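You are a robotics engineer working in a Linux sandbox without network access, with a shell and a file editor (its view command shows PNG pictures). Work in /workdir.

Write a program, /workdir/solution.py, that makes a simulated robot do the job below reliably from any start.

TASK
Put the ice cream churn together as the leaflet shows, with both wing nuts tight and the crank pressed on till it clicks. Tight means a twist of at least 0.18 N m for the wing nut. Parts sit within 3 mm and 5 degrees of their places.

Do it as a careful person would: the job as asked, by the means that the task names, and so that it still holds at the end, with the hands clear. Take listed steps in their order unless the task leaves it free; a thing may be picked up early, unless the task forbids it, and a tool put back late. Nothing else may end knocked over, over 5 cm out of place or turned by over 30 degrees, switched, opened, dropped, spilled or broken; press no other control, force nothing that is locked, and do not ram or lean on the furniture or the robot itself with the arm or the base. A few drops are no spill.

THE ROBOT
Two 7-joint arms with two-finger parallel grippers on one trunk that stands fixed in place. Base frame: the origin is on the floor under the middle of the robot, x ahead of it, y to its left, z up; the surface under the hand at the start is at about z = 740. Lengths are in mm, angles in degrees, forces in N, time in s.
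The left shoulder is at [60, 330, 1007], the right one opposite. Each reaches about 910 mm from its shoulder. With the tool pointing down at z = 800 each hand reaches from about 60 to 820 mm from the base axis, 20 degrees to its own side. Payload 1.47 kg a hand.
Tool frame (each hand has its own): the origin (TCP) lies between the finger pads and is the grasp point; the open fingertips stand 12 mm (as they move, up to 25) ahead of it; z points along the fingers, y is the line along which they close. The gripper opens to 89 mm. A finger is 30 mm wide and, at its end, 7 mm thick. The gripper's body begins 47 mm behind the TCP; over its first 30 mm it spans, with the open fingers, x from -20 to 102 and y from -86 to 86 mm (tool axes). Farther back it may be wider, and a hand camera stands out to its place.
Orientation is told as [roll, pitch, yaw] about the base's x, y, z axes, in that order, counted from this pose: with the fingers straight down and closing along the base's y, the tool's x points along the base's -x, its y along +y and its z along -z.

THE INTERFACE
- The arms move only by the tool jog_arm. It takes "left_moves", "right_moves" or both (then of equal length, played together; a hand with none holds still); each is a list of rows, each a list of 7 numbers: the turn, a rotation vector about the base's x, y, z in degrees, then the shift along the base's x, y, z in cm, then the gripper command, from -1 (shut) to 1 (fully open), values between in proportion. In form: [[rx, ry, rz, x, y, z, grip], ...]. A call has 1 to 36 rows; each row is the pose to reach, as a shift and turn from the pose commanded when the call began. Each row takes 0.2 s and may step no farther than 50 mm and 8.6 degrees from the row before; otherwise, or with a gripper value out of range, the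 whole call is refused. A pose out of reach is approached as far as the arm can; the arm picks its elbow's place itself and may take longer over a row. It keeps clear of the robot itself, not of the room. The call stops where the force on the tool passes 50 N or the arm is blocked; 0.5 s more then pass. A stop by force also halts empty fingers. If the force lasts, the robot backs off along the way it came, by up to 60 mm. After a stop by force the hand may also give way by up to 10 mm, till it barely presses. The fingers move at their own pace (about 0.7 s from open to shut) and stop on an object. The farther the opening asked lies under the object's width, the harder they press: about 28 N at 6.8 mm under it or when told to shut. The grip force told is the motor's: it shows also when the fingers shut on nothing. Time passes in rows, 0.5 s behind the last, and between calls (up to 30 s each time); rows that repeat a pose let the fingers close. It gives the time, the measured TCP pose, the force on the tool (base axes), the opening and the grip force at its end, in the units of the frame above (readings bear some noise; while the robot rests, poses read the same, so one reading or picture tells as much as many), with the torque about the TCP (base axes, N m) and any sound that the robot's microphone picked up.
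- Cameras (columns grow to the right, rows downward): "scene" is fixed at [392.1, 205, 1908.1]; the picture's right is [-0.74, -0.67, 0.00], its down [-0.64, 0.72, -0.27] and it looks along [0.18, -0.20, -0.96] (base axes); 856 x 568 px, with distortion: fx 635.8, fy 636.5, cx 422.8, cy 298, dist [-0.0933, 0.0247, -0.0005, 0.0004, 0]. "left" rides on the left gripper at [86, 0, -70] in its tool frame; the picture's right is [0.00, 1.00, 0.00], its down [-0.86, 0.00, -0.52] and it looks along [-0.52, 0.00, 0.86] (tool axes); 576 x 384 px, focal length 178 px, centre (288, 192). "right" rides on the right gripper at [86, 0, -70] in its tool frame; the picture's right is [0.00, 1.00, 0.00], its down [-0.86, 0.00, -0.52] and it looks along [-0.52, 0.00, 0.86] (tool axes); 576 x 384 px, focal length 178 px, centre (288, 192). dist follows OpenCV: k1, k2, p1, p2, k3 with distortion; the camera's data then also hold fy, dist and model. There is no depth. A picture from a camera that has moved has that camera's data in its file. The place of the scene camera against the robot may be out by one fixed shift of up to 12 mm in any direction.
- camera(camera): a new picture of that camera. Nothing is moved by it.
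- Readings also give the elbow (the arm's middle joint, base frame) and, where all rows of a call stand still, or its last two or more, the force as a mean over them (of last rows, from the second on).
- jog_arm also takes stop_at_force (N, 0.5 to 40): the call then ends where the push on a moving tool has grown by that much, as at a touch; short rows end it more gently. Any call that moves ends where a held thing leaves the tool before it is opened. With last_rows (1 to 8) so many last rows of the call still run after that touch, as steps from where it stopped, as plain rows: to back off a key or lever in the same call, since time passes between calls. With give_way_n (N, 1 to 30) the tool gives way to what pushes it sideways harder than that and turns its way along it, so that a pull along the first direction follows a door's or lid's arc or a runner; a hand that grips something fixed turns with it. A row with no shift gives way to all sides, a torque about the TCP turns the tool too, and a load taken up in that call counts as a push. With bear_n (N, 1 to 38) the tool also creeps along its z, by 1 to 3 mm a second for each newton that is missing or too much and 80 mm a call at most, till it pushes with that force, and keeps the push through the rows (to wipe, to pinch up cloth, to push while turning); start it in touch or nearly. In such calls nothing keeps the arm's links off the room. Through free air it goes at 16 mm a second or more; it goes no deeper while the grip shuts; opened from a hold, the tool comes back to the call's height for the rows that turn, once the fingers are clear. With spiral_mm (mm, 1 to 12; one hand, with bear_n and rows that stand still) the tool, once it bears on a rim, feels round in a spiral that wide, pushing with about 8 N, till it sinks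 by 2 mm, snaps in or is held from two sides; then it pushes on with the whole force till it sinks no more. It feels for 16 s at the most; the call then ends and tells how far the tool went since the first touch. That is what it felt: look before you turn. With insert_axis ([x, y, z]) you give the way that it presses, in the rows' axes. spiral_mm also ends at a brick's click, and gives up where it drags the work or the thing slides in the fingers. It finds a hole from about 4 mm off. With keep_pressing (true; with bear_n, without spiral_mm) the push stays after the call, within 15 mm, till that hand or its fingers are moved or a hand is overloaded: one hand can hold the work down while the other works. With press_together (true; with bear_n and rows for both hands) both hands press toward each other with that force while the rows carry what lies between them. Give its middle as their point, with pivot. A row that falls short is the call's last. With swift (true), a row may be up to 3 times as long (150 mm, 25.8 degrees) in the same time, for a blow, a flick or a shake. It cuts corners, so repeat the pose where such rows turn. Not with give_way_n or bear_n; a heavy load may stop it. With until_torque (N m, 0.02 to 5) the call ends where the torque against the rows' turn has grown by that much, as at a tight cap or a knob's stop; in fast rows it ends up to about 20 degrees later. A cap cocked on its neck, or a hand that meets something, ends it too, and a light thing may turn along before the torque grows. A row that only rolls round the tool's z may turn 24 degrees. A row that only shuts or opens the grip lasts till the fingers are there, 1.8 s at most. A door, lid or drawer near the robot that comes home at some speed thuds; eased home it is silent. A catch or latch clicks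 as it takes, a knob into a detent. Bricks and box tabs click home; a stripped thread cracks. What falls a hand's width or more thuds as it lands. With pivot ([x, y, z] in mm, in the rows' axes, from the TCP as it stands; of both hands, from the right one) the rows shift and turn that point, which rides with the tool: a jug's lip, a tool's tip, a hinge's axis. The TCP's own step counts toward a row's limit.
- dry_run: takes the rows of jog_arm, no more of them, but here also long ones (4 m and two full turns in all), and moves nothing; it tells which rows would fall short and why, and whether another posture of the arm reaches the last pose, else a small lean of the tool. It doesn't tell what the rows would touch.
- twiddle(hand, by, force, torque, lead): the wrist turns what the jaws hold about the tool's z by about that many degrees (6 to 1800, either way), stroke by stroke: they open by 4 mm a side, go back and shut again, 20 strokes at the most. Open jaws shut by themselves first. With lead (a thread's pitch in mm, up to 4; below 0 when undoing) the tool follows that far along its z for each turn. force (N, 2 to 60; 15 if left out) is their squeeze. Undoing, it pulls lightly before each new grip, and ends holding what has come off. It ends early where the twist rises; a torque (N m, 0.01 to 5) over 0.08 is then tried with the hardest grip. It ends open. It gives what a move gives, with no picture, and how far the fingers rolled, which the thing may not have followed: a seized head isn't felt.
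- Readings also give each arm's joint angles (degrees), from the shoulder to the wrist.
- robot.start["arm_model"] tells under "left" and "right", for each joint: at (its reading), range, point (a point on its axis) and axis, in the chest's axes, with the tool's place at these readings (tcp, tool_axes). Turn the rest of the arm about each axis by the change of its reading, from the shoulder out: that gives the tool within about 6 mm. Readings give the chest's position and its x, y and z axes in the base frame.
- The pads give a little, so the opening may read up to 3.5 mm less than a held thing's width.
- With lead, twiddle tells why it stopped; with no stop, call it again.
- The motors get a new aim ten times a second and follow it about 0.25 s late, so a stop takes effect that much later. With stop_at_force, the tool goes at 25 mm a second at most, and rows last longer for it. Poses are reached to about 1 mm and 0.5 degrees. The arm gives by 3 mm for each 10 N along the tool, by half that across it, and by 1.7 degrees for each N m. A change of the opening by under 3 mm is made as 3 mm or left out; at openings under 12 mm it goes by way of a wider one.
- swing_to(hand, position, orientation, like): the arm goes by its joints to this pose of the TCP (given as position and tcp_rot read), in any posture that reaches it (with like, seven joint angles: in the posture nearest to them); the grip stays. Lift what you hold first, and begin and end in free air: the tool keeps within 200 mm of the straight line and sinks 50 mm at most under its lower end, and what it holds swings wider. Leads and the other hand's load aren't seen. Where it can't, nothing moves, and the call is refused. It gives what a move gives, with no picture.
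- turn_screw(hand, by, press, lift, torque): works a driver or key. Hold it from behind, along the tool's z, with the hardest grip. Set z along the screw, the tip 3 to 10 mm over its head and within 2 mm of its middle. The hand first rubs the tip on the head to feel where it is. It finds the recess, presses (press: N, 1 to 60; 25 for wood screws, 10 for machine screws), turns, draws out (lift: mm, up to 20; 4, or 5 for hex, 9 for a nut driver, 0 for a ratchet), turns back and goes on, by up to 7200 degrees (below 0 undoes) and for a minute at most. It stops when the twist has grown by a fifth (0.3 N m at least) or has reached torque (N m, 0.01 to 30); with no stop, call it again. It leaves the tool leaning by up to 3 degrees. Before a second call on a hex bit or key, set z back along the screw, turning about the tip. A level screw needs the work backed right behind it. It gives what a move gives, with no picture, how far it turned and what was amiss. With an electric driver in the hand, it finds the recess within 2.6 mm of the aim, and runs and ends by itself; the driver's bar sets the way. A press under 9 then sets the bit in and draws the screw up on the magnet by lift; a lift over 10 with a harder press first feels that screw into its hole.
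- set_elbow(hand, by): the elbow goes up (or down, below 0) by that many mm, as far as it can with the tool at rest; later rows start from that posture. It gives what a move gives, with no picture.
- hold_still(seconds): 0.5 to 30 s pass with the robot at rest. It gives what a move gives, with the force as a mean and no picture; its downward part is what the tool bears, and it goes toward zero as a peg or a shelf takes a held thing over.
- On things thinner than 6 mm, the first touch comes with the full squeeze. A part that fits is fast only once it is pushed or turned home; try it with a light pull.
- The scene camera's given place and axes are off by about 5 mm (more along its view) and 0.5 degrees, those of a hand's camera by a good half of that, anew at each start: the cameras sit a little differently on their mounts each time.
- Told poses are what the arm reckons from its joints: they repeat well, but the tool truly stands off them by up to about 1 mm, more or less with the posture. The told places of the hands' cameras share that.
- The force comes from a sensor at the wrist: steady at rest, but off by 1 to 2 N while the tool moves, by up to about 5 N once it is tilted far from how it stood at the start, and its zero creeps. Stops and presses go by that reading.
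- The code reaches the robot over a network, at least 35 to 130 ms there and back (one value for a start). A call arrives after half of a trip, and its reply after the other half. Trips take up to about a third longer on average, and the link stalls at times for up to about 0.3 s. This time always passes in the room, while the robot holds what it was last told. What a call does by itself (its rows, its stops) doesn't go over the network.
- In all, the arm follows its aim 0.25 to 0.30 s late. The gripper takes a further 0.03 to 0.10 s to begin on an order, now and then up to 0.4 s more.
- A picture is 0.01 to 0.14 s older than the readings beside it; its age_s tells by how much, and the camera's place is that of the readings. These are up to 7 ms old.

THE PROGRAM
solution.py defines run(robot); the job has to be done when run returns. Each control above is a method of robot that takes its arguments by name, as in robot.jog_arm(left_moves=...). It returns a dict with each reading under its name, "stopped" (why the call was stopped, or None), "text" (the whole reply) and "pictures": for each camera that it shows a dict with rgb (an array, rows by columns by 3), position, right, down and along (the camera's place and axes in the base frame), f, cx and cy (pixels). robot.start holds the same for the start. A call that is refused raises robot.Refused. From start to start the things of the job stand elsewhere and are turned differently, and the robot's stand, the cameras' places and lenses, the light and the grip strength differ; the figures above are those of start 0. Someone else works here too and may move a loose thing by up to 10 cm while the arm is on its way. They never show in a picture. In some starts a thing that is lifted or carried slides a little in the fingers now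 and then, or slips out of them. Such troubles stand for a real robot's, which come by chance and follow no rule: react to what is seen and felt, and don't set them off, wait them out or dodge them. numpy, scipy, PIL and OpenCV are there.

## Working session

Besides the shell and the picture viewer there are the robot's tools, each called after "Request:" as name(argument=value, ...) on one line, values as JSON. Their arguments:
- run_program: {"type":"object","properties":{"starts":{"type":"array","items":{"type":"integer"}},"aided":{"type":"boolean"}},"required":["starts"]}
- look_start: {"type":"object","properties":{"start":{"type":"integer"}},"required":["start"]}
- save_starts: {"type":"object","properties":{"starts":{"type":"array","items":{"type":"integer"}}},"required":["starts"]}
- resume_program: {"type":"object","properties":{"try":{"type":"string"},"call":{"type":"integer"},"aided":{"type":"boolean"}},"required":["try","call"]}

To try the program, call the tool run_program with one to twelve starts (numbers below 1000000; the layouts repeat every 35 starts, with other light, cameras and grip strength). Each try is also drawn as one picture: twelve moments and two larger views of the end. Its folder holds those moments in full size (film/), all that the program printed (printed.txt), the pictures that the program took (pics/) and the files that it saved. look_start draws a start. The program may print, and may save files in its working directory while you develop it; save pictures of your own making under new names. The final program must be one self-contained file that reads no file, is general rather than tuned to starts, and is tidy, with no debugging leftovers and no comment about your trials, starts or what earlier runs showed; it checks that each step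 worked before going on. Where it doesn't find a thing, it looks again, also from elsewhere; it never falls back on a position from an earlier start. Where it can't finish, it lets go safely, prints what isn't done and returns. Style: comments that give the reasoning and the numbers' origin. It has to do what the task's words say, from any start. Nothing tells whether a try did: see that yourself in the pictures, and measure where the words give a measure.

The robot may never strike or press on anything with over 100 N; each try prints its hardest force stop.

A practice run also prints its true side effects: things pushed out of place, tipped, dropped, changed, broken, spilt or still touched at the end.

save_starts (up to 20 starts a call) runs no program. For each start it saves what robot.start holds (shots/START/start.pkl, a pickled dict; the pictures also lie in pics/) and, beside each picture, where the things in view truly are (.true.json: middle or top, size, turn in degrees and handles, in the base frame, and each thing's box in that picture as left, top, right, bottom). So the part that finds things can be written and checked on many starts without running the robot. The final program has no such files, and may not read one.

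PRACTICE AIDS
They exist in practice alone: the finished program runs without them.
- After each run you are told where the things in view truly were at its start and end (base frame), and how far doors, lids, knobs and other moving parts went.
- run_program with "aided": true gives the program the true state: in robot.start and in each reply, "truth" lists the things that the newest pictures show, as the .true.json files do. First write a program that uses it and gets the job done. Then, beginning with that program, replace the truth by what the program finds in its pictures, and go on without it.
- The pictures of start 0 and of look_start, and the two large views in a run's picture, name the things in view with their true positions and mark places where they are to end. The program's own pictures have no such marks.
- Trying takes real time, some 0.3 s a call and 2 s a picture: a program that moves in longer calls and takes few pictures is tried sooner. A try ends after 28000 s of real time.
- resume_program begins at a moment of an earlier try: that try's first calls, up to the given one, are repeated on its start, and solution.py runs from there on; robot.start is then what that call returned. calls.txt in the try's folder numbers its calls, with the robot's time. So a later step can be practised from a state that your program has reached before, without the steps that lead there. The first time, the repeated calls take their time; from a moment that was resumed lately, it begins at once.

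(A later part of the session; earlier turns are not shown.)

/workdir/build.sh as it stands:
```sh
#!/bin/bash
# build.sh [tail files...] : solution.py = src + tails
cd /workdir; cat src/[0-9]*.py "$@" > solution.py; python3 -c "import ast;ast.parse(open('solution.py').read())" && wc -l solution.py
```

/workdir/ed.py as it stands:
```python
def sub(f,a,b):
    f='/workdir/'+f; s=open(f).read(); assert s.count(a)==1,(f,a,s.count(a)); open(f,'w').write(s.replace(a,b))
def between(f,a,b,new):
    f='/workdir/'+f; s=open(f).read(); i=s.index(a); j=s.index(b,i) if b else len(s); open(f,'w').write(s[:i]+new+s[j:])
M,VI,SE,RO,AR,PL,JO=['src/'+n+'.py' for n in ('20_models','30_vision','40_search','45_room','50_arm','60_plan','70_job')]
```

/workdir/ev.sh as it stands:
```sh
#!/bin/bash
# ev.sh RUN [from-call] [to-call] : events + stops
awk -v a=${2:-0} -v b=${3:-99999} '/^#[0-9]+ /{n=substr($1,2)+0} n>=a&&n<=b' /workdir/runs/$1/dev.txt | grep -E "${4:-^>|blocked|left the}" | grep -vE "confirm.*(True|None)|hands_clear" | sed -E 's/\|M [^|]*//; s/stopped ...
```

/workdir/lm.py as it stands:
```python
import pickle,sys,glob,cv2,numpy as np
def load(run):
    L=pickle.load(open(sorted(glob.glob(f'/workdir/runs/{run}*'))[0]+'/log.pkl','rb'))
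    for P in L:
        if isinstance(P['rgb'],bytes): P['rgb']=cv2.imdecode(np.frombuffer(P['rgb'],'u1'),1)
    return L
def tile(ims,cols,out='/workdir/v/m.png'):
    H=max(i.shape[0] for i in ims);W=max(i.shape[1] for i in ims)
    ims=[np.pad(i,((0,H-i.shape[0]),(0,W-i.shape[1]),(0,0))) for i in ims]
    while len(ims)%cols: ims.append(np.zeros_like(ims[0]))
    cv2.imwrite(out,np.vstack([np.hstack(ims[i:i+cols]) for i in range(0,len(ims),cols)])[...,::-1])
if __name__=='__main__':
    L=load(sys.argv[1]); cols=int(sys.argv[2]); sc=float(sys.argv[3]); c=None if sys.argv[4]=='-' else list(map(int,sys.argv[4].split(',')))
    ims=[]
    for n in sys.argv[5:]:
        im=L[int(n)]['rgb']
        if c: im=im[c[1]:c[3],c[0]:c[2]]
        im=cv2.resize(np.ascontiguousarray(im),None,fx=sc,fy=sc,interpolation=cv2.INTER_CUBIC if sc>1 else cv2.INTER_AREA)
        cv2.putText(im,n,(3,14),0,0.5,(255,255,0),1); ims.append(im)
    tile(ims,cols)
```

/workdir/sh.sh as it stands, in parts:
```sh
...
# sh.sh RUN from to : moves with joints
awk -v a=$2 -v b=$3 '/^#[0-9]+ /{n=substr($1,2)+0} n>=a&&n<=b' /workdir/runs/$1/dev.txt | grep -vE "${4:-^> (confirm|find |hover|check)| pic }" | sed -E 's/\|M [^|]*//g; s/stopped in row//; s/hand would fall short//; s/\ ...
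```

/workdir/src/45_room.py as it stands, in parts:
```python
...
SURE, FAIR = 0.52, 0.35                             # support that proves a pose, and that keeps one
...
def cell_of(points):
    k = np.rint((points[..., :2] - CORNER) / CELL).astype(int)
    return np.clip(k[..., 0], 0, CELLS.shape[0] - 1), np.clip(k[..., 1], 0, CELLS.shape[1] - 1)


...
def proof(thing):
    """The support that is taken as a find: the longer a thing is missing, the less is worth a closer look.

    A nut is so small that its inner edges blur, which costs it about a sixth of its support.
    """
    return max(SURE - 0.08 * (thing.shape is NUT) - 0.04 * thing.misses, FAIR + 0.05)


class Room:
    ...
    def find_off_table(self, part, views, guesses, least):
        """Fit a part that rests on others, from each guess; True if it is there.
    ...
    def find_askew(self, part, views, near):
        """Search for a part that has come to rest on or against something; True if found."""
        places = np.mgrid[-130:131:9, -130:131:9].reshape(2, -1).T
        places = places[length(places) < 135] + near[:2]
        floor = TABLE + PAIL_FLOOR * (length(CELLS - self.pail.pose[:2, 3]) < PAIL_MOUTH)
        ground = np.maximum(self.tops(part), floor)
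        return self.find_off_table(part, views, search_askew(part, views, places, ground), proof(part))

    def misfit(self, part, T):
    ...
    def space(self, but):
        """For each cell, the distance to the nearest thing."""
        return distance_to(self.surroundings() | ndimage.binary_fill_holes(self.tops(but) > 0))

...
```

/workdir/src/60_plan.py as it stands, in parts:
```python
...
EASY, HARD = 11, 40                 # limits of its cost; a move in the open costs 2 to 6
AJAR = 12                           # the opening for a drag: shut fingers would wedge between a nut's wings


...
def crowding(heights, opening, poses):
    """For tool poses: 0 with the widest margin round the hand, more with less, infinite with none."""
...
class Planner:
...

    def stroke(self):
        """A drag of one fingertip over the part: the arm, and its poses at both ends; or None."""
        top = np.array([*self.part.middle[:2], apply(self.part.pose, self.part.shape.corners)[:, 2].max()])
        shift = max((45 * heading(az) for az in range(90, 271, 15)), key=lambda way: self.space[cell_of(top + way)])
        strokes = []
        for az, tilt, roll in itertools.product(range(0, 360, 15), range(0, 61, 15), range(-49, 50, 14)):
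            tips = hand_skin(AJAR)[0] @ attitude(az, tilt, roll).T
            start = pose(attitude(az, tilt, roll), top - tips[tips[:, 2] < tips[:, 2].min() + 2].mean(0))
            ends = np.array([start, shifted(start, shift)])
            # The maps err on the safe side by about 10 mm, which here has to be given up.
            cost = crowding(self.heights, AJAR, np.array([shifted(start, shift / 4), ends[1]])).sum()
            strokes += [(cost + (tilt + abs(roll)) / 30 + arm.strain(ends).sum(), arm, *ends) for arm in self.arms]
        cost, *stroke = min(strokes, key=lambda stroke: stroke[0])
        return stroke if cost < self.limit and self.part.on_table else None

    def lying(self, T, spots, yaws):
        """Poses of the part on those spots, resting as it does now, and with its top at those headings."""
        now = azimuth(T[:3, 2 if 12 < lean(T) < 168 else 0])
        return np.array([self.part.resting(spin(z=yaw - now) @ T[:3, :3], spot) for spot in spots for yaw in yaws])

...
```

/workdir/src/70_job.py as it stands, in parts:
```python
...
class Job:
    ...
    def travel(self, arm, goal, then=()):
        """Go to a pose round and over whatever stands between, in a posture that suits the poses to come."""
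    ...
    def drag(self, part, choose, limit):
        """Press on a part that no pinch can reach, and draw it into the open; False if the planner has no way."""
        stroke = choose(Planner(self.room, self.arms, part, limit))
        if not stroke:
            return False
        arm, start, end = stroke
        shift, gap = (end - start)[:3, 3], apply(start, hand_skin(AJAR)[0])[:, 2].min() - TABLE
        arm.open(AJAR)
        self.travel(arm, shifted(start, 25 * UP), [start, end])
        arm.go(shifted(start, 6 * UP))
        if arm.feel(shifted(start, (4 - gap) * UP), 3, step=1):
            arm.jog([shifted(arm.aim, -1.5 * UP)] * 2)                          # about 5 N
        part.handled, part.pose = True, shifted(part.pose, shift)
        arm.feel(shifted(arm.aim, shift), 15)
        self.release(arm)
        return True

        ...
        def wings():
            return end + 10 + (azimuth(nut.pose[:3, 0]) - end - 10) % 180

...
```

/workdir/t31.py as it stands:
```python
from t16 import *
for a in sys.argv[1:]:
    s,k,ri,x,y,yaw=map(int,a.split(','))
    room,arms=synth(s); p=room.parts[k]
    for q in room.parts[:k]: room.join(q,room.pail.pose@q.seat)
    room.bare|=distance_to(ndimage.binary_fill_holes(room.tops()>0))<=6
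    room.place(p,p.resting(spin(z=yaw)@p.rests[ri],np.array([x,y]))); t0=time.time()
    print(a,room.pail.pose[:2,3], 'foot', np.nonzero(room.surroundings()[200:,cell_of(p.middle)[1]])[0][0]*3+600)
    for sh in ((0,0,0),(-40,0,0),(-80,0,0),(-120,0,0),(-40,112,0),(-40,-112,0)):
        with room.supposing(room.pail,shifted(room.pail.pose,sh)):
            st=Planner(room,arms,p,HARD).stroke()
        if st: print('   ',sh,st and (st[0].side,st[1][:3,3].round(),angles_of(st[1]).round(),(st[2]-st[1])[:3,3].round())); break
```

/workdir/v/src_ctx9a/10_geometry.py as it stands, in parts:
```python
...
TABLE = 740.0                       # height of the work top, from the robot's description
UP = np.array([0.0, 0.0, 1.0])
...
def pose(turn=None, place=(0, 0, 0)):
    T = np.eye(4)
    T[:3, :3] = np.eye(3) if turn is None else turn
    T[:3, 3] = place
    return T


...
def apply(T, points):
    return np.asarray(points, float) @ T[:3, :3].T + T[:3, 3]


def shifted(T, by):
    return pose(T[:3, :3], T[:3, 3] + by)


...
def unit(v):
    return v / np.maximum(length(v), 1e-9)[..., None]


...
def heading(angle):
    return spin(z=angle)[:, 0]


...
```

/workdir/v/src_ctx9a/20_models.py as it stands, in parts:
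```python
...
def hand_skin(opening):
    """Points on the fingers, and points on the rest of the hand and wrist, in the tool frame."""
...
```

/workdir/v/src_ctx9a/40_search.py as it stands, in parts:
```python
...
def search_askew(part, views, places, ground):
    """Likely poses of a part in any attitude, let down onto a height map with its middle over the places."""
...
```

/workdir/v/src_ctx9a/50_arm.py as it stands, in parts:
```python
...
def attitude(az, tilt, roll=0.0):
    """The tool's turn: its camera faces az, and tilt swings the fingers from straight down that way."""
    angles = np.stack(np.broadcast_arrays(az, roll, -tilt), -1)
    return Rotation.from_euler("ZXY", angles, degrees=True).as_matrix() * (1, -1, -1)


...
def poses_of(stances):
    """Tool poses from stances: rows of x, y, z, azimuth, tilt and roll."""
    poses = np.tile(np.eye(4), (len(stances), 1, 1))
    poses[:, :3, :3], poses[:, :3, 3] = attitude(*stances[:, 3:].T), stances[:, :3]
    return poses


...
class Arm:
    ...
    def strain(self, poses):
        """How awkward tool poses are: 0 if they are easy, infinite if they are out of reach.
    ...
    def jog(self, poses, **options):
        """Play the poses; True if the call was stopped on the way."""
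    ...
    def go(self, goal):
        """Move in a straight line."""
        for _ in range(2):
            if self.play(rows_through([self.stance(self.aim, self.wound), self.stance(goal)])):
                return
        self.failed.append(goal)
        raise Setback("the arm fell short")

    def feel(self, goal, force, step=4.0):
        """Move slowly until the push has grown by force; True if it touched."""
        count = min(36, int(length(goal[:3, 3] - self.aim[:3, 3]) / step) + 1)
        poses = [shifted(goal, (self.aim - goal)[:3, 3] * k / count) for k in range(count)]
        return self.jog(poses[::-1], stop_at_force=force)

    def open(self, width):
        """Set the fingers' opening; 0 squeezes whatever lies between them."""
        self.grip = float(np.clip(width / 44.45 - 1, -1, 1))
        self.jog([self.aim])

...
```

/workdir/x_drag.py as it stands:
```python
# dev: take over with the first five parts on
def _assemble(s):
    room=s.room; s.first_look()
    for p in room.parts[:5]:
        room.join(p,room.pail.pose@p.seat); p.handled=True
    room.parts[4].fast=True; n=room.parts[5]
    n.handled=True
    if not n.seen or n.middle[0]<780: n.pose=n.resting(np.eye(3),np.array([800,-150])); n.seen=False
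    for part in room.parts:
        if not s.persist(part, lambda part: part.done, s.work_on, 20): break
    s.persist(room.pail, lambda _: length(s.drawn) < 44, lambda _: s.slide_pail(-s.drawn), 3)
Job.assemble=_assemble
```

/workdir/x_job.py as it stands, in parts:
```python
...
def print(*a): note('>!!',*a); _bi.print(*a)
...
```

View /workdir/v/m.png

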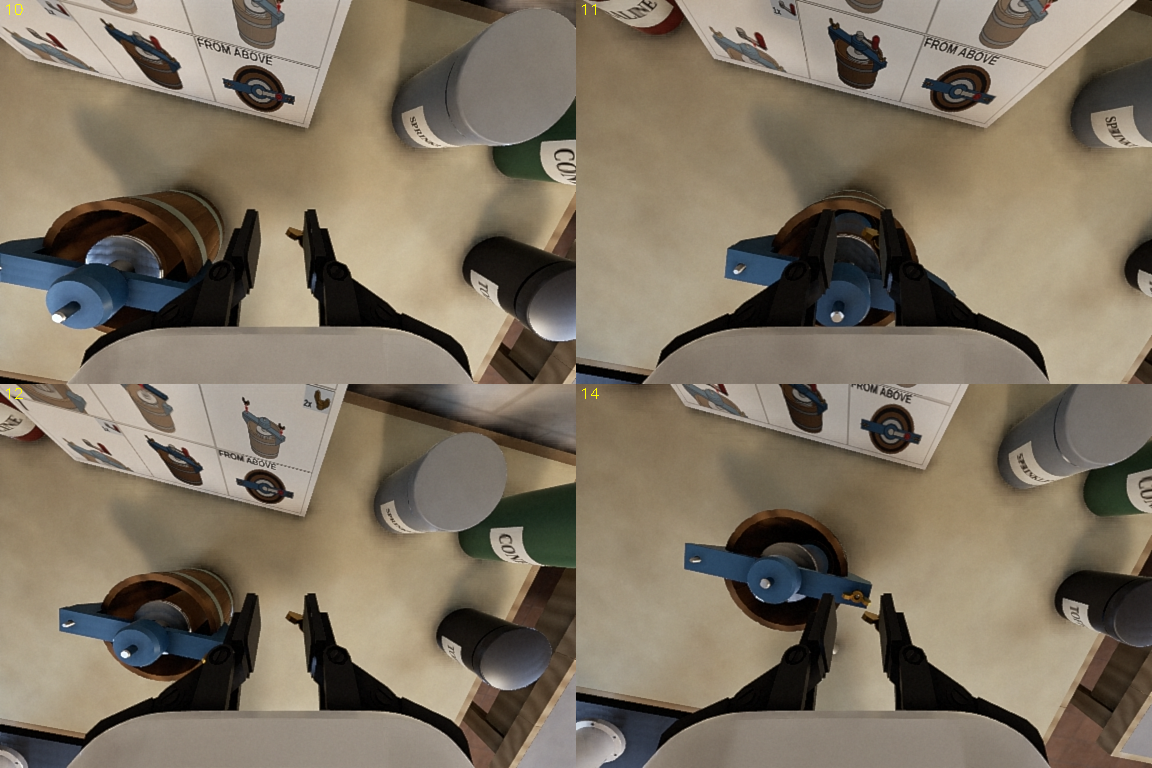

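```bash
cd /workdir; export OMP_NUM_THREADS=1; PYTHONPATH=. python3 - <<'E'
from ed import *
between(PL,'''    def stroke(self):''','''    def lying(self, T, spots, yaws):''','''    def stroke(self):
        """A drag of the shut fingertips over the part: the arm, and its poses at both ends; or None."""
        middle, strokes = self.part.middle, []
        shift = max((45 * heading(az) for az in range(90, 271, 15)), key=lambda way: self.space[cell_of(middle + way)])
        # They press on the near edge of its top: in the middle, they would wedge between a nut's wings.
        top = max(apply(self.part.pose, self.part.shape.corners), key=lambda corner: corner @ (UP + shift / 900))
        for az, tilt, roll in itertools.product(range(0, 360, 15), range(0, 61, 15), range(-45, 46, 15)):
            tips = hand_skin(0)[0] @ attitude(az, tilt, roll).T
            start = pose(attitude(az, tilt, roll), top - tips[tips[:, 2] < tips[:, 2].min() + 2].mean(0))
            ends = np.array([start, shifted(start, shift)])
            # The maps err on the safe side by about 10 mm, which here has to be given up.
            cost = crowding(self.heights, 0, np.array([shifted(start, shift / 4), ends[1]])).sum()
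            strokes += [(cost + (tilt + abs(roll)) / 30 + arm.strain(ends).sum(), arm, *ends) for arm in self.arms]
        cost, *stroke = min(strokes, key=lambda stroke: stroke[0])
        return stroke if cost < self.limit and self.part.on_table else None

''')
sub(PL,'''AJAR = 12                           # the opening for a drag: shut fingers would wedge between a nut's wings
''','')
sub(JO,'''hand_skin(AJAR)[0])[:, 2].min() - TABLE
        arm.open(AJAR)
''','''hand_skin(0)[0])[:, 2].min() - TABLE
        arm.open(0)
''')
E
./build.sh devtail.py x_job.py x_drag.py; grep "^>" runs/032_start204/dev.txt | grep -E "plan|!!|slide|find_off_table .*True|hover" | cut -c1-150 | head -60
```

```text
2253 solution.py
> plan left wing nut L11 NONE 
> plan left wing nut L40 NONE 
> find_off_table left wing nut True n10 (648.8 -160.3 833.1) yaw47 lean29.6 0.26 0.37 0.43 0.44 err 48.3 38.3 -53.2 t0 y84 
> find_off_table left wing nut True n10 (675.3 -131.7 858.3) yaw78 lean62.7 0.45 0.40 0.45 0.36 err 69.6 77.2 -32.6 t0 y84 
> find_off_table left wing nut True n10 (663.0 -153.9 851.2) yaw46 lean43.4 0.37 0.31 0.32 0.43 err 61.5 51.3 -36.7 t0 y84 
>!! left wing nut: a closer look does not bear out the find
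> find_off_table left wing nut True n10 (672.6 -135.8 860.2) yaw-88 lean94.9 0.37 0.45 0.34 0.45 err 71.4 73.2 -36.8 t0 y84 
> find_off_table left wing nut True n1 (673.5 -134.7 859.9) yaw-78 lean94.1 0.35 0.42 err 71.9 74.5 -36.9 t0 y84 
> plan left wing nut L11 r lean94@547,145 c9.9 az67 t40 r0>az45 t40 px-10 d10.0 w4 [6s]
>!! left wing nut: it has been moved
> find_off_table left wing nut True n10 (673.7 -135.9 856.6) yaw-61 lean99.7 0.36 0.47 0.38 0.39 err 71.0 73.5 -41.3 t0 y84 
> find_off_table left wing nut True n1 (673.9 -135.9 857.7) yaw-57 lean100.5 0.35 0.48 err 71.6 73.4 -40.3 t0 y84 
> plan left wing nut L11 l lean90@533,67 c10.9 az-108 t45 r13>az-10 t34 px-7 d10.0 w4 
>!! left wing nut: it has been moved
> find_off_table left wing nut True n10 (674.9 -132.2 852.2) yaw103 lean71.0 0.50 0.35 0.40 0.37 err 70.6 77.2 -40.2 t0 y84 
> find_off_table left wing nut True n1 (674.3 -131.7 853.9) yaw99 lean71.1 0.47 0.33 err 70.7 77.5 -38.5 t0 y84 
> plan left wing nut L11 r lean71@458,131 c9.6 az79 t40 r-0>az47 t40 px-7 d13.0 w4 [8s]
> find_off_table left wing nut True n1 (674.0 -131.2 854.0) yaw84 lean71.1 0.44 err 71.0 77.9 -38.4 t0 y84 
> hover True roll-71 (674.0 -131.2 854.0) yaw84 lean71.1 
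>!! left wing nut: the fingers did not close on it
> find_off_table left wing nut True n10 (674.8 -130.0 854.5) yaw104 lean72.8 0.49 0.34 0.37 0.31 err 71.4 79.5 -38.2 t0 y84 
> find_off_table left wing nut True n10 (663.7 -53.8 861.9) yaw97 lean68.8 0.46 0.34 0.30 0.47 err 51.0 152.2 -30.1 t0 y84 
> find_off_table left wing nut True n10 (676.6 -131.3 858.1) yaw-103 lean168.6 0.28 0.38 0.18 0.43 err 70.1 66.1 -48.8 t0 y84 
>!! left wing nut: a closer look does not bear out the find
> find_off_table left wing nut True n10 (673.7 -134.5 850.9) yaw94 lean69.0 0.40 0.43 0.35 0.31 err 70.7 74.7 -41.1 t0 y84 
> find_off_table left wing nut True n1 (673.3 -132.0 852.3) yaw92 lean69.0 0.47 0.39 err 70.8 77.1 -39.7 t0 y84 
> plan left wing nut L11 r lean0@522,69 c10.3 az78 t-5 r0>az38 t64 px-3 d7.0 w4 [9s]
> find_off_table left wing nut True n1 (676.6 -132.2 852.5) yaw111 lean68.9 0.37 err 72.0 77.2 -39.5 t0 y84 
> hover True roll-67 (676.6 -132.2 852.5) yaw111 lean68.9 
>!! left wing nut: the fingers did not close on it
> find_off_table left wing nut True n1 (674.9 -132.0 853.7) yaw98 lean69.0 0.39 0.33 err 54.0 90.4 -38.3 t0 y96 
> find_off_table left wing nut True n1 (675.8 -134.7 853.2) yaw91 lean69.1 0.50 0.27 err 55.0 87.6 -38.8 t0 y96 
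> plan left wing nut L11 l lean69@477,-13 c10.7 az-96 t35 r0>az-89 t35 px-0 d7.0 w4 [7s]
> find_off_table left wing nut True n1 (673.6 -135.0 853.3) yaw87 lean69.1 0.45 err 52.9 87.3 -38.7 t0 y96 
> hover True roll-69 (673.6 -135.0 853.3) yaw87 lean69.1 
>!! left wing nut: the fingers did not close on it
> find_off_table left wing nut True n1 (674.0 -133.3 852.3) yaw77 lean69.8 0.47 0.27 err 54.9 88.7 -39.9 t0 y96 
> plan left wing nut L11 NONE 
> slide_pail -40.0 0.0 0.0
> find_off_table left wing nut True n1 (675.7 -133.3 852.8) yaw82 lean68.7 0.47 0.31 err 55.6 88.9 -39.2 t0 y96 
> find_off_table left wing nut True n10 (633.1 -163.3 857.8) yaw-120 lean155.0 0.49 0.39 0.23 0.55 err 47.5 54.4 -48.3 t0 y96 
> find_off_table left wing nut True n1 (632.1 -163.8 860.6) yaw-120 lean155.1 0.52 0.22 err 47.1 53.9 -45.5 t0 y96 
> plan left wing nut L11 NONE 
> slide_pail -44.2 0.3 0.0
>!! left wing nut: the left wing nut is not to be seen
> find_off_table left wing nut True n10 (594.6 -114.8 866.3) yaw-58 lean80.3 0.51 0.39 0.24 0.44 err 50.0 88.6 -27.8 t0 y96 
> find_off_table left wing nut True n10 (596.1 -136.3 852.4) yaw104 lean70.5 0.49 0.47 0.32 0.35 err 54.1 88.2 -39.9 t0 y96 
> find_off_table left wing nut True n1 (595.7 -136.1 852.6) yaw106 lean70.9 0.42 0.35 err 54.0 88.4 -39.8 t0 y96 
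> plan left wing nut L11 NONE 
> slide_pail -22.4 69.7 0.0
> find_off_table left wing nut True n1 (597.5 -134.1 853.3) yaw117 lean71.4 0.43 0.29 err 55.1 90.4 -39.2 t0 y96 
> find_off_table left wing nut True n10 (575.8 -66.8 854.2) yaw-48 lean87.0 0.31 0.50 0.43 0.45 err 64.2 81.4 -41.2 t0 y89 
> find_off_table left wing nut True n10 (555.8 -11.1 858.4) yaw-59 lean47.2 0.46 0.31 0.33 0.35 err 39.6 151.8 -30.0 t0 y89 
> plan left wing nut L11 NONE 
> plan left wing nut L40 NONE 
>!! left wing nut: there is no way to reach it
> slide_pail 97.1 -64.1 -0.0
>!! Not done: the left wing nut is not on; the crank is not on
```

```bash
cd /workdir; export OMP_NUM_THREADS=1; PYTHONPATH=. python3 - <<'E'
from ed import *
sub(RO,'''        return self.find_off_table(part, views, search_askew(part, views, places, ground), proof(part))
''','''        # With every attitude to choose from, even the pail's grain fits a part fairly well: more is asked.
        return self.find_off_table(part, views, search_askew(part, views, places, ground), SURE + 0.04)
''')
E
./build.sh devtail.py x_job.py x_drag.py
```

```text
2254 solution.py
```

Request:
resume_program(try="030_start204", call=313, aided=true)

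```text
start 204: the program ran to its end; ended at 1746 s after 651 calls; force stops 0; side effects: none; picture: runs/033_start204/film.png
truly, at the start (base frame, mm): cream can middle [676.0, 77.0, 792.0], turned 27.0 degrees; dasher middle [676.0, 196.0, 809.0], turned -77.0 degrees; can lid middle [475.0, 169.0, 752.0], turned -5.0 degrees; gear bridge middle [726.0, -397.0, 761.0], turned 96.0 degrees; wing nut middle [734.0, -177.0, 747.0], turned -131.0 degrees; wing nut middle [500.0, -259.0, 747.0], turned 133.0 degrees; crank middle [419.0, -151.0, 752.0], turned 147.0 degrees; wafer tin middle [665.0, 460.0, 800.0], turned -62.0 degrees; ice cream pail middle [605.0, -100.0, 816.0], turned -90.0 degrees
truly, at the end (base frame, mm): cream can middle [606.0, -100.0, 804.0], turned -3.0 degrees; can lid middle [606.0, -100.0, 861.0], turned -11.0 degrees; gear bridge middle [606.0, -102.0, 898.0], turned 90.0 degrees; wing nut middle [605.0, -4.0, 896.0], turned -96.0 degrees; wing nut middle [606.0, -198.0, 896.0], turned 84.0 degrees; crank middle [607.0, -133.0, 929.0], turned -89.0 degrees; wafer tin middle [665.0, 460.0, 800.0], turned -62.0 degrees
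left wing nut: the fingers came down on something
left wing nut: the fingers came down on something
left wing nut: the fingers came down on something
left wing nut: the fingers came down on something
left wing nut: the fingers did not close on it
left wing nut: it slipped out of the fingers
The churn is put together.
```

```bash
cd /workdir; grep -v "^#[0-9]* dry" runs/033_start204/dev.txt | sed -n 42,50p | sed -e 's/|M [^|]*//' -e 's/|J [^|]*|/|/' | cut -c1-150; grep "^>" runs/033_start204/dev.txt | grep -E "plan|!!|slide|find_off_table .*True|hover|find left.*True|confirm left|drag" | sed 's/left wing nut/Ln/' | cut -c1-130 | head -64
```

```text
#34 pic 11 right 
> confirm pail None max-1.00 last-1.00 d 0.0 0.0 0.0 err 0.6 -1.0 -0.1 t0 y-90 
> confirm left wing nut True max0.37 last0.37 d 2.6 -2.8 -0.0 err 0.7 3.1 -4.0 t0 y-54 
> find left wing nut True max0.52 last0.25 w(12,) (806.0 -155.5 739.9) yaw126 lean0.0 err -3.0 -0.5 0.1 t0 y-54 [3s]
> plan left wing nut L11 NONE 
> make_way False [4s]
> plan left wing nut L40 NONE 
> make_way False [4s]
#35 648 r 1 |p 721.5 -89.4 940.9|a 13.6 20.2 -0.3|F -0.7 0.3 -0.3|o 0.0|  
> find Ln True max0.44 last0.34 w(250,) (796.6 -152.7 747.0) yaw100 lean90.0 err -1.4 4.3 -4.0 t0 y-54 [5s]
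> confirm Ln True max0.37 last0.37 d 2.6 -2.8 -0.0 err 0.7 3.1 -4.0 t0 y-54 
> find Ln True max0.52 last0.25 w(12,) (806.0 -155.5 739.9) yaw126 lean0.0 err -3.0 -0.5 0.1 t0 y-54 [3s]
> plan Ln L11 NONE 
> plan Ln L40 NONE 
> drag True 
> confirm Ln False max0.10 last0.10 d 0.0 0.0 0.0 err -46.4 -12.1 0.1 t0 y-55 
> find Ln True max0.51 last0.26 w(250,) (807.4 -156.8 740.0) yaw124 lean0.0 err -1.6 -1.8 0.2 t0 y-55 [3s]
> confirm Ln True max0.53 last0.53 d -0.4 1.6 0.0 err -2.0 -0.2 0.2 t0 y-55 
> plan Ln L11 NONE 
> plan Ln L40 NONE 
> drag True 
> confirm Ln False max0.13 last0.13 d 0.0 0.0 0.0 err -48.0 -0.2 0.2 t0 y-56 
> find Ln True max0.51 last0.29 w(250,) (807.5 -156.3 739.9) yaw124 lean0.0 err -2.5 -1.3 0.0 t0 y-56 [5s]
> confirm Ln True max0.55 last0.54 d 0.1 0.6 0.1 err -2.4 -0.7 0.1 t0 y-56 
> plan Ln L11 NONE 
> plan Ln L40 NONE 
> drag True 
> confirm Ln False max0.13 last0.13 d 0.0 0.0 0.0 err -47.4 -0.7 0.1 t0 y-57 
> find Ln True max0.44 last0.34 w(250,) (807.5 -156.6 740.0) yaw121 lean0.0 err -2.5 -1.6 0.1 t0 y-57 [3s]
> confirm Ln True max0.48 last0.47 d -0.1 1.9 0.0 err -2.6 0.2 0.1 t0 y-57 
> plan Ln L11 NONE 
> plan Ln L40 NONE 
> drag True 
> confirm Ln False max0.12 last0.12 d 0.0 0.0 0.0 err -47.6 0.2 0.1 t0 y-59 
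> find Ln True max0.48 last0.25 w(250,) (808.3 -157.4 740.0) yaw121 lean0.0 err -1.7 -2.4 0.2 t0 y-59 [3s]
> confirm Ln True max0.58 last0.58 d 0.3 1.1 -0.1 err -1.4 -1.3 0.1 t0 y-59 
> plan Ln L11 NONE 
> plan Ln L40 NONE 
> drag True 
> confirm Ln False max0.13 last0.13 d 0.0 0.0 0.0 err -45.9 -13.0 0.1 t0 y-66 
> find Ln True max0.49 last0.33 w(250,) (808.2 -155.7 739.9) yaw113 lean0.0 err -2.8 -0.7 0.0 t0 y-66 [5s]
> confirm Ln True max0.50 last0.50 d 0.7 0.8 0.1 err -2.1 0.0 0.2 t0 y-66 
> plan Ln L11 NONE 
> plan Ln L40 NONE 
> drag True 
> confirm Ln False max0.17 last0.17 d 0.0 0.0 0.0 err -47.1 0.0 0.2 t0 y-67 
> find Ln True max0.47 last0.35 w(250,) (808.2 -156.0 739.8) yaw113 lean0.0 err -2.8 -1.0 -0.0 t0 y-67 [7s]
> confirm Ln True max0.49 last0.49 d 1.2 -0.3 0.1 err -1.7 -1.4 0.1 t0 y-67 
> plan Ln L11 NONE 
> plan Ln L40 NONE 
> drag True 
> confirm Ln False max0.14 last0.14 d 0.0 0.0 0.0 err -45.7 -1.4 0.1 t0 y-68 
> find Ln True max0.54 last0.23 w() (809.4 -153.7 740.0) yaw112 lean0.0 err -0.6 1.3 0.1 t0 y-68 [9s]
> confirm Ln True max0.56 last0.56 d 0.4 -1.4 0.1 err -0.2 -0.1 0.2 t0 y-68 
> plan Ln L11 NONE 
> plan Ln L40 NONE 
> drag True 
> confirm Ln False max0.23 last0.23 d 0.0 0.0 0.0 err -24.2 4.9 4.2 t90 y-98 
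> find Ln True max0.65 last0.29 w(250,) (799.3 -161.4 747.0) yaw-98 lean90.0 err -0.8 0.3 -0.0 t90 y-98 [3s]
> confirm Ln True max0.71 last0.71 d 0.2 0.0 0.1 err -0.6 0.3 0.1 t90 y-98 
> plan Ln L11 NONE 
> plan Ln L40 r lean90@457,149 c14.3 az-9 t25 r0>az135 t25 px-10 d4.9 w34 [5s]
> confirm Ln True max0.74 last0.74 d 0.2 0.5 -0.0 err -0.4 0.7 0.0 t90 y-98 
> hover True roll-17 (799.6 -160.8 747.0) yaw-98 lean90.0 
>!! Ln: the fingers came down on something
> confirm Ln True max0.70 last0.70 d -0.5 -0.9 0.1 err -0.8 0.1 0.1 t90 y-98 
> plan Ln L11 NONE 
> plan Ln L40 r lean90@457,149 c15.8 az-10 t25 r0>az135 t25 px-10 d5.0 w34 [6s]
> confirm Ln True max0.72 last0.72 d 0.1 1.3 -0.1 err -0.9 0.6 -0.0 t90 y-98 
> hover True roll-17 (799.2 -160.4 747.0) yaw-95 lean90.0 
>!! Ln: the fingers came down on something
> confirm Ln True max0.68 last0.68 d 0.0 -1.0 0.0 err -0.8 0.3 0.0 t90 y-98 
> plan Ln L11 NONE 
```

```bash
cd /workdir; export OMP_NUM_THREADS=1; PYTHONPATH=. python3 - <<'E'
from ed import *
between(PL,'''        middle, strokes = self.part.middle, []''','''        for az, tilt, roll in itertools.product(range(0, 360, 15), range(0, 61''','''        top = np.array([*self.part.middle[:2], apply(self.part.pose, self.part.shape.corners)[:, 2].max()])
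        shift = max((45 * heading(az) for az in range(90, 271, 15)), key=lambda way: self.space[cell_of(top + way)])
        strokes = []
''')
between(JO,'''        shift, gap = (end - start)''','''        part.handled, part.pose = True, shifted''','''        shift = (end - start)[:3, 3]
        arm.open(0)
        self.travel(arm, shifted(start, 25 * UP), [start, end])
        arm.go(shifted(start, 6 * UP))
        # The tips press on its top or hook behind it. Any deeper, they would wedge between a nut's wings.
        if arm.feel(shifted(start, -7 * UP), 3, step=1):
            arm.jog([shifted(arm.aim, -1.5 * UP)] * 2)                          # about 5 N
''')
E
./build.sh devtail.py x_job.py x_drag.py;  grep "^>" runs/033_start204/dev.txt | grep -E "plan|!!|slide|hover|drag" | sed 's/left wing nut/Ln/' | cut -c1-130 | tail -24; grep -B7 -m2 "came down" runs/033_start204/dev.txt | sed -e 's/|M [^|]*//' -e 's/|J [^|]*|/|/' | cut -c1-150
```

```text
2254 solution.py
> plan Ln L11 NONE 
> plan Ln L40 r lean90@457,149 c18.4 az-9 t25 r0>az135 t25 px-10 d4.9 w34 [6s]
> hover True roll-17 (799.9 -161.4 747.0) yaw-98 lean90.0 
>!! Ln: the fingers came down on something
> plan Ln L11 NONE 
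> plan Ln L40 r lean90@457,149 c20.3 az-10 t25 r0>az135 t25 px-10 d4.9 w34 [6s]
> hover True roll-17 (800.1 -161.3 747.0) yaw-99 lean90.0 
>!! Ln: the fingers came down on something
> plan Ln L11 NONE 
> plan Ln L40 r lean90@457,149 c23.6 az-9 t25 r0>az135 t25 px-10 d4.7 w34 [6s]
> hover True roll-17 (799.3 -161.2 747.0) yaw-94 lean90.0 
>!! Ln: the fingers did not close on it
> plan Ln L11 r lean0@510,39 c8.6 az26 t25 r0>az86 t-23 px7 d7.0 w4 [6s]
> hover True roll-48 (806.7 -155.6 745.2) yaw-156 lean47.7 
>!! Ln: it slipped out of the fingers
> plan Ln L11 l lean90@511,66 c10.0 az-73 t45 r0>az-90 t45 px-10 d4.0 w22 [5s]
> hover True roll17 (769.4 -24.7 747.0) yaw111 lean90.0 
> plan Ln L11 r M c5.8 az16 t-0 r0>az13 t90 px-3 d6.3 w34 
> hover True roll17 (513.5 61.0 747.0) yaw106 lean90.0 
> plan crank L11 r lean0@492,23 c4.8 az56 t-25 r0>az76 t65 px3 d7.0 w24 
> hover True roll0 (432.9 -186.1 751.9) yaw146 lean90.0 
> plan crank L11 l M c4.8 az-104 t10 r-0>az0 t10 px-0 d7.0 w24 [4s]
> hover True roll0 (491.7 22.3 740.0) yaw166 lean0.1 
>!! The churn is put together.
#303 1082 r 10 |p 786.3 -159.1 798.1|a -8.5 24.9 0.1|F -1.0 -0.1 -0.6|o 50.1|  
#304 pic 74 right 
> confirm left wing nut True max0.74 last0.74 d 0.2 0.5 -0.0 err -0.4 0.7 0.0 t90 y-98 
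> hover True roll-17 (799.6 -160.8 747.0) yaw-98 lean90.0 
#305 1083 r 2 |p 786.4 -159.0 798.5|a -7.7 24.9 0.1|F -1.0 -0.2 -0.7|o 50.1|  
#306 1087 r 18 {'stop_at_force': 4}|p 786.9 -158.8 769.3|a -7.7 24.9 0.0|F -1.4 -0.2 0.1|o 50.1| stopped in row 18 (right hand): FORCE;  
#307 1088 r 2 |p 786.7 -159.0 771.5|a -7.7 24.9 0.1|F -1.3 0.1 -0.8|o 50.1|  
>!! left wing nut: the fingers came down on something
--
#323 1122 r 10 |p 785.6 -160.1 797.9|a -9.6 25.1 0.0|F -1.2 0.0 -0.5|o 50.1|  
#324 pic 77 right 
> confirm left wing nut True max0.72 last0.72 d 0.1 1.3 -0.1 err -0.9 0.6 -0.0 t90 y-98 
> hover True roll-17 (799.2 -160.4 747.0) yaw-95 lean90.0 
#325 1124 r 2 |p 785.1 -159.2 797.8|a -5.3 25.0 -0.1|F -1.3 0.1 -0.7|o 50.1|  
#326 1128 r 18 {'stop_at_force': 4}|p 785.8 -159.8 769.5|a -5.3 25.0 -0.1|F -1.2 0.0 -0.3|o 50.1| stopped in row 17 (right hand): FORCE;  
#327 1129 r 2 |p 784.9 -159.1 771.4|a -5.3 25.0 -0.1|F -0.9 -0.2 -0.7|o 50.1|  
>!! left wing nut: the fingers came down on something
```

Request:
resume_program(try="030_start204", call=313, aided=true)

```text
start 204: the program ran to its end; ended at 1566 s after 555 calls; force stops 0; side effects: none; picture: runs/034_start204/film.png
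truly, at the start (base frame, mm): cream can middle [676.0, 77.0, 792.0], turned 27.0 degrees; dasher middle [676.0, 196.0, 809.0], turned -77.0 degrees; can lid middle [475.0, 169.0, 752.0], turned -5.0 degrees; gear bridge middle [726.0, -397.0, 761.0], turned 96.0 degrees; wing nut middle [734.0, -177.0, 747.0], turned -131.0 degrees; wing nut middle [500.0, -259.0, 747.0], turned 133.0 degrees; crank middle [419.0, -151.0, 752.0], turned 147.0 degrees; wafer tin middle [665.0, 460.0, 800.0], turned -62.0 degrees; ice cream pail middle [605.0, -100.0, 816.0], turned -90.0 degrees
truly, at the end (base frame, mm): cream can middle [606.0, -101.0, 804.0], turned -3.0 degrees; can lid middle [606.0, -101.0, 861.0], turned -11.0 degrees; gear bridge middle [606.0, -102.0, 898.0], turned 90.0 degrees; wing nut middle [809.0, -155.0, 751.0], turned -55.0 degrees; wing nut middle [606.0, -199.0, 896.0], turned 84.0 degrees; crank middle [419.0, -151.0, 752.0], turned 147.0 degrees; wafer tin middle [665.0, 460.0, 800.0], turned -62.0 degrees
Not done: the left wing nut is not on; the crank is not on
```

```bash
cd /workdir; grep -B6 -m3 "drag True" runs/034_start204/dev.txt | sed -e 's/|M [^|]*//' -e 's/|J [^|]*|/|/' | cut -c1-150; python3 - <<'E'
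from lib import *
for st in ([808.4,-154.6,778.0,45.1,29.8,-.3],[803.3,-151.6,777.4,60.3,30.2,6.8]):
    T=poses_of(np.array([st]))[0]; p=apply(T,hand_skin(0)[0]); print(p[np.argsort(p[:,2])[:6]])
E
```

```text
#31 648 r 7 |p 808.1 -155.9 815.2|a 45.0 29.9 -0.3|F -0.8 0.2 -0.8|o 0.0|  
#32 650 r 2 |p 808.0 -154.8 796.8|a 45.0 29.9 -0.3|F -0.7 0.2 -0.2|o 0.0|  
#33 653 r 14 {'stop_at_force': 3}|p 808.4 -154.1 783.5|a 45.0 29.9 -0.3|F -0.5 0.3 -0.4|o 0.0|  
#34 656 r 12 {'stop_at_force': 15}|p 764.9 -166.3 784.0|a 45.0 29.9 -0.3|F -0.4 0.4 -0.1|o 0.0|  
#35 657 r 1 |p 764.9 -166.1 783.9|a 45.0 29.9 -0.3|F -0.3 0.3 -0.5|o 18.0|  
#36 658 r 3 |p 756.6 -174.6 827.2|a 44.9 29.9 -0.3|F -0.6 0.3 -0.2|o 18.0|  
> drag True 
--
#57 693 r 9 |p 810.1 -159.2 815.6|a 30.1 30.1 14.8|F -0.9 -0.1 -0.2|o 0.0|  
#58 694 r 2 |p 810.2 -159.3 796.5|a 30.2 30.1 14.7|F -0.7 0.2 -0.1|o 0.0|  
#59 697 r 14 {'stop_at_force': 3}|p 810.5 -159.4 783.8|a 30.2 30.1 14.7|F -0.6 0.0 -0.2|o 0.0|  
#60 700 r 12 {'stop_at_force': 15}|p 766.9 -170.6 784.1|a 30.2 30.2 14.8|F -0.4 0.2 0.2|o 0.0|  
#61 701 r 1 |p 766.9 -170.3 783.1|a 30.2 30.2 14.8|F -0.7 0.1 0.1|o 18.0|  
#62 703 r 3 |p 759.6 -180.7 827.0|a 30.2 30.2 14.8|F -0.2 0.0 -0.1|o 18.0|  
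> drag True 
--
#83 739 r 14 |p 801.5 -166.6 813.0|a 60.1 60.2 -0.3|F -0.5 -0.2 0.4|o 0.0|  
#84 740 r 2 |p 801.0 -166.5 793.4|a 60.1 60.1 -0.3|F -0.7 0.3 -0.3|o 0.0|  
#85 744 r 14 {'stop_at_force': 3}|p 801.1 -166.8 780.4|a 60.1 60.1 -0.3|F -1.0 0.4 -0.4|o 0.0|  
#86 747 r 12 {'stop_at_force': 15}|p 756.4 -166.8 780.2|a 60.0 60.1 -0.4|F -0.6 0.0 -0.1|o 0.0|  
#87 748 r 1 |p 756.5 -166.8 780.4|a 60.0 60.1 -0.4|F -0.5 0.2 -0.2|o 18.0|  
#88 749 r 3 |p 744.7 -186.1 819.3|a 60.1 60.1 -0.3|F -0.6 0.3 0.0|o 18.0|  
> drag True 
[[ 802.43 -150.17  750.05]
 [ 805.09 -152.82  750.07]
 [ 807.75 -155.46  750.09]
 [ 807.75 -155.46  750.09]
 [ 810.4  -158.11  750.11]
 [ 813.06 -160.76  750.13]]
[[ 806.46 -154.41  748.79]
 [ 803.23 -152.57  749.24]
 [ 799.99 -150.72  749.68]
 [ 799.99 -150.72  749.68]
 [ 796.76 -148.88  750.13]
 [ 793.53 -147.03  750.57]]
```

```bash
cd /workdir; export OMP_NUM_THREADS=1; PYTHONPATH=. python3 - <<'E'
from ed import *
between(PL,'''        top = np.array([*self.part.middle[:2], apply''','''        for az, tilt, roll in itertools.product(range(0, 360, 15), range(0, 61''','''        middle, strokes = self.part.middle, []
        shift = max((45 * heading(az) for az in range(90, 271, 15)), key=lambda way: self.space[cell_of(middle + way)])
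        # It starts 7 mm beyond the nearest of the highest corners, so that it is sure to pass over that.
        corners = apply(self.part.pose, self.part.shape.corners)
        top = corners[(corners @ (UP + 0.05 * unit(shift))).argmax()] - 7 * unit(shift)
''')
sub(JO,'''        arm.feel(shifted(start, -7 * UP)''','''        arm.feel(shifted(start, -7 * UP)''') if 0 else None
sub(JO,'''        part.handled, part.pose = True, shifted(part.pose, shift)
''','''        part.handled, part.pose = True, shifted(part.pose, shift)
        arm.failed.append(start)                                                # if it stays, try another way
''')
sub(JO,"if arm.feel(shifted(start, -7 * UP), 3, step=1):","if arm.feel(shifted(start, -9 * UP), 3, step=1):")
sub(JO,"# The tips press on its top or hook behind it. Any deeper, they would wedge between a nut's wings.","# The tips press on its top or hook behind it. Any deeper, they could wedge between a nut's wings.")
E
./build.sh devtail.py x_job.py x_drag.py; timeout 300 python3 t31.py 29,5,4,809,-155,-54 29,5,4,803,-155,0 29,5,4,812,-155,90 0,5,3,859,-352,30 29,5,0,812,-100,0 29,5,0,808,-100,90 9,4,0,905,-150,90 9,4,0,905,100,90 0,4,0,855,0,90 0,4,0,855,-100,90
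```

```text
2257 solution.py
29,5,4,809,-155,-54 [ 605. -100.] foot 825
    (0, 0, 0) ('right', array([ 803., -148.,  790.]), array([60., 45.,  0.]), array([-43., -12.,   0.]))
29,5,4,803,-155,0 [ 605. -100.] foot 828
    (0, 0, 0) ('right', array([ 789., -164.,  787.]), array([60., 60.,  0.]), array([-45.,   0.,   0.]))
29,5,4,812,-155,90 [ 605. -100.] foot 828
    (0, 0, 0) ('right', array([ 814., -146.,  790.]), array([60., 45.,  0.]), array([-45.,   0.,   0.]))
0,5,3,859,-352,30 [655.   0.] foot 888
    (0, 0, 0) ('right', array([ 849., -345.,  782.]), array([-0., 60.,  0.]), array([-45.,   0.,   0.]))
29,5,0,812,-100,0 [ 605. -100.] foot 837
    (0, 0, 0) ('left', array([810., -79., 778.]), array([-75.,  60.,  30.]), array([-45.,   0.,   0.]))
29,5,0,808,-100,90 [ 605. -100.] foot 825
    (0, 0, 0) ('right', array([ 805., -115.,  779.]), array([30., 45., 45.]), array([-45.,   0.,   0.]))
9,4,0,905,-150,90 [705. -50.] foot 921
    (0, 0, 0) ('right', array([ 891., -161.,  779.]), array([45., 60.,  0.]), array([-43.,  12.,   0.]))
9,4,0,905,100,90 [705. -50.] foot 921
    (0, 0, 0) ('left', array([889., 105., 779.]), array([-30.,  60.,   0.]), array([-43.,  12.,   0.]))
0,4,0,855,0,90 [655.   0.] foot 873
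    (-40, 0, 0) ('left', array([844.,  11., 779.]), array([-60.,  60.,   0.]), array([-45.,   0.,   0.]))
0,4,0,855,-100,90 [655.   0.] foot 873
    (0, 0, 0) ('right', array([ 842., -109.,  779.]), array([45., 60.,  0.]), array([-45.,   0.,   0.]))
```

Request:
resume_program(try="030_start204", call=313, aided=true)

```text
start 204: the program ran to its end; ended at 1126 s after 296 calls; force stops 0; side effects: none; picture: runs/035_start204/film.png
truly, at the start (base frame, mm): cream can middle [676.0, 77.0, 792.0], turned 27.0 degrees; dasher middle [676.0, 196.0, 809.0], turned -77.0 degrees; can lid middle [475.0, 169.0, 752.0], turned -5.0 degrees; gear bridge middle [726.0, -397.0, 761.0], turned 96.0 degrees; wing nut middle [734.0, -177.0, 747.0], turned -131.0 degrees; wing nut middle [500.0, -259.0, 747.0], turned 133.0 degrees; crank middle [419.0, -151.0, 752.0], turned 147.0 degrees; wafer tin middle [665.0, 460.0, 800.0], turned -62.0 degrees; ice cream pail middle [605.0, -100.0, 816.0], turned -90.0 degrees
truly, at the end (base frame, mm): cream can middle [606.0, -100.0, 804.0], turned -3.0 degrees; can lid middle [606.0, -99.0, 861.0], turned -12.0 degrees; gear bridge middle [606.0, -101.0, 898.0], turned 90.0 degrees; wing nut middle [606.0, -3.0, 896.0], turned -9.0 degrees; wing nut middle [605.0, -197.0, 896.0], turned 84.0 degrees; crank middle [606.0, -132.0, 929.0], turned -91.0 degrees; wafer tin middle [665.0, 460.0, 800.0], turned -62.0 degrees
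left wing nut: the fingers did not close on it
The churn is put together.
```

```bash
cd /workdir; export OMP_NUM_THREADS=1; ./ev.sh 035_start204 0 2000 'plan|drag|!!' | cut -c1-90 | head -12; cp -r src v/src_ctx9b; ./build.sh devtail.py x_job.py; timeout 570 python3 t13.py > v/t13.txt 2>&1; grep -v "^[0-9]* \[[^]]*\] \[[^]]*\] $" v/t13.txt | cut -c1-230; wc -l v/t13.txt
```

```text
> plan Lnut L11 NONE 
> plan Lnut L40 NONE 
> drag True 
> plan Lnut L11 r lean90@457,125 c6.9 az17 t15 r0>az135 t15 px-0 d2.7 w34 [5s]
>!! Lnut: the fingers did not close on it
> plan Lnut L11 NONE 
> plan Lnut L40 r lean90@454,117 c34.4 az-31 t20 r0>az89 t20 px-7 d3.1 w22 [7s]
> plan Lnut L11 l M c2.2 az-4 t-0 r0>az-45 t90 px-0 d6.4 w34 
> plan Lnut L11 l M c5.2 az-0 t-0 r0>az-43 t90 px0 d6.4 w34 
> plan crank L11 r lean0@492,26 c4.8 az56 t-25 r0>az76 t65 px3 d7.0 w24 
> plan crank L11 l M c4.7 az-104 t10 r0>az-0 t10 px-0 d7.0 w24 [4s]
>!! The churn is put together.
2245 solution.py
3 no pail
7 [ 655. -100.] [5, 1, 2, 1, 0, 4, 11] crank f0: r lean90@425,121 c10.1 az-5 t5>az90 t5 px-3 d2.0 w24 ; l lean0@443,-15 c5.1 az-90 t-25>az-90 t65 px3 d7.1 w24 ; r M c3.9 az90 t5>az0 t5 px0 d7.0 w24
15 [615.  50.] [3, 1, 5, 1, 1, 7, 16] crank f0: NONE ; l lean90@440,-173 c4.7 az-7 t25>az-90 t25 px-7 d8.9 w24 ; r lean0@500,-74 c4.4 az90 t55>az-10 t-35 px-7 d8.7 w24 ; l M c3.9 az-73 t-0>az-63 t-0 px0 d7.0 w24
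20 [615.  50.] [2, 1, 3, 1, 0, 1, 15] crank f0: NONE ; r lean90@407,-11 c6.8 az79 t45>az-0 t45 px-7 d8.3 w4 ; r lean0@500,-74 c4.2 az90 t55>az-10 t-35 px-7 d8.7 w24 ; l M c3.9 az-73 t-0>az-63 t-0 px0 d7.0 w24
24 [565.  50.] [2, 1, 4, 1, 2, 1, 4] right f0: NONE ; l M c7.0 az116 t-15>az-15 t75 px0 d2.7 w34
26 no pail
27 no pail
34 no pail
35 v/t13.txt
```

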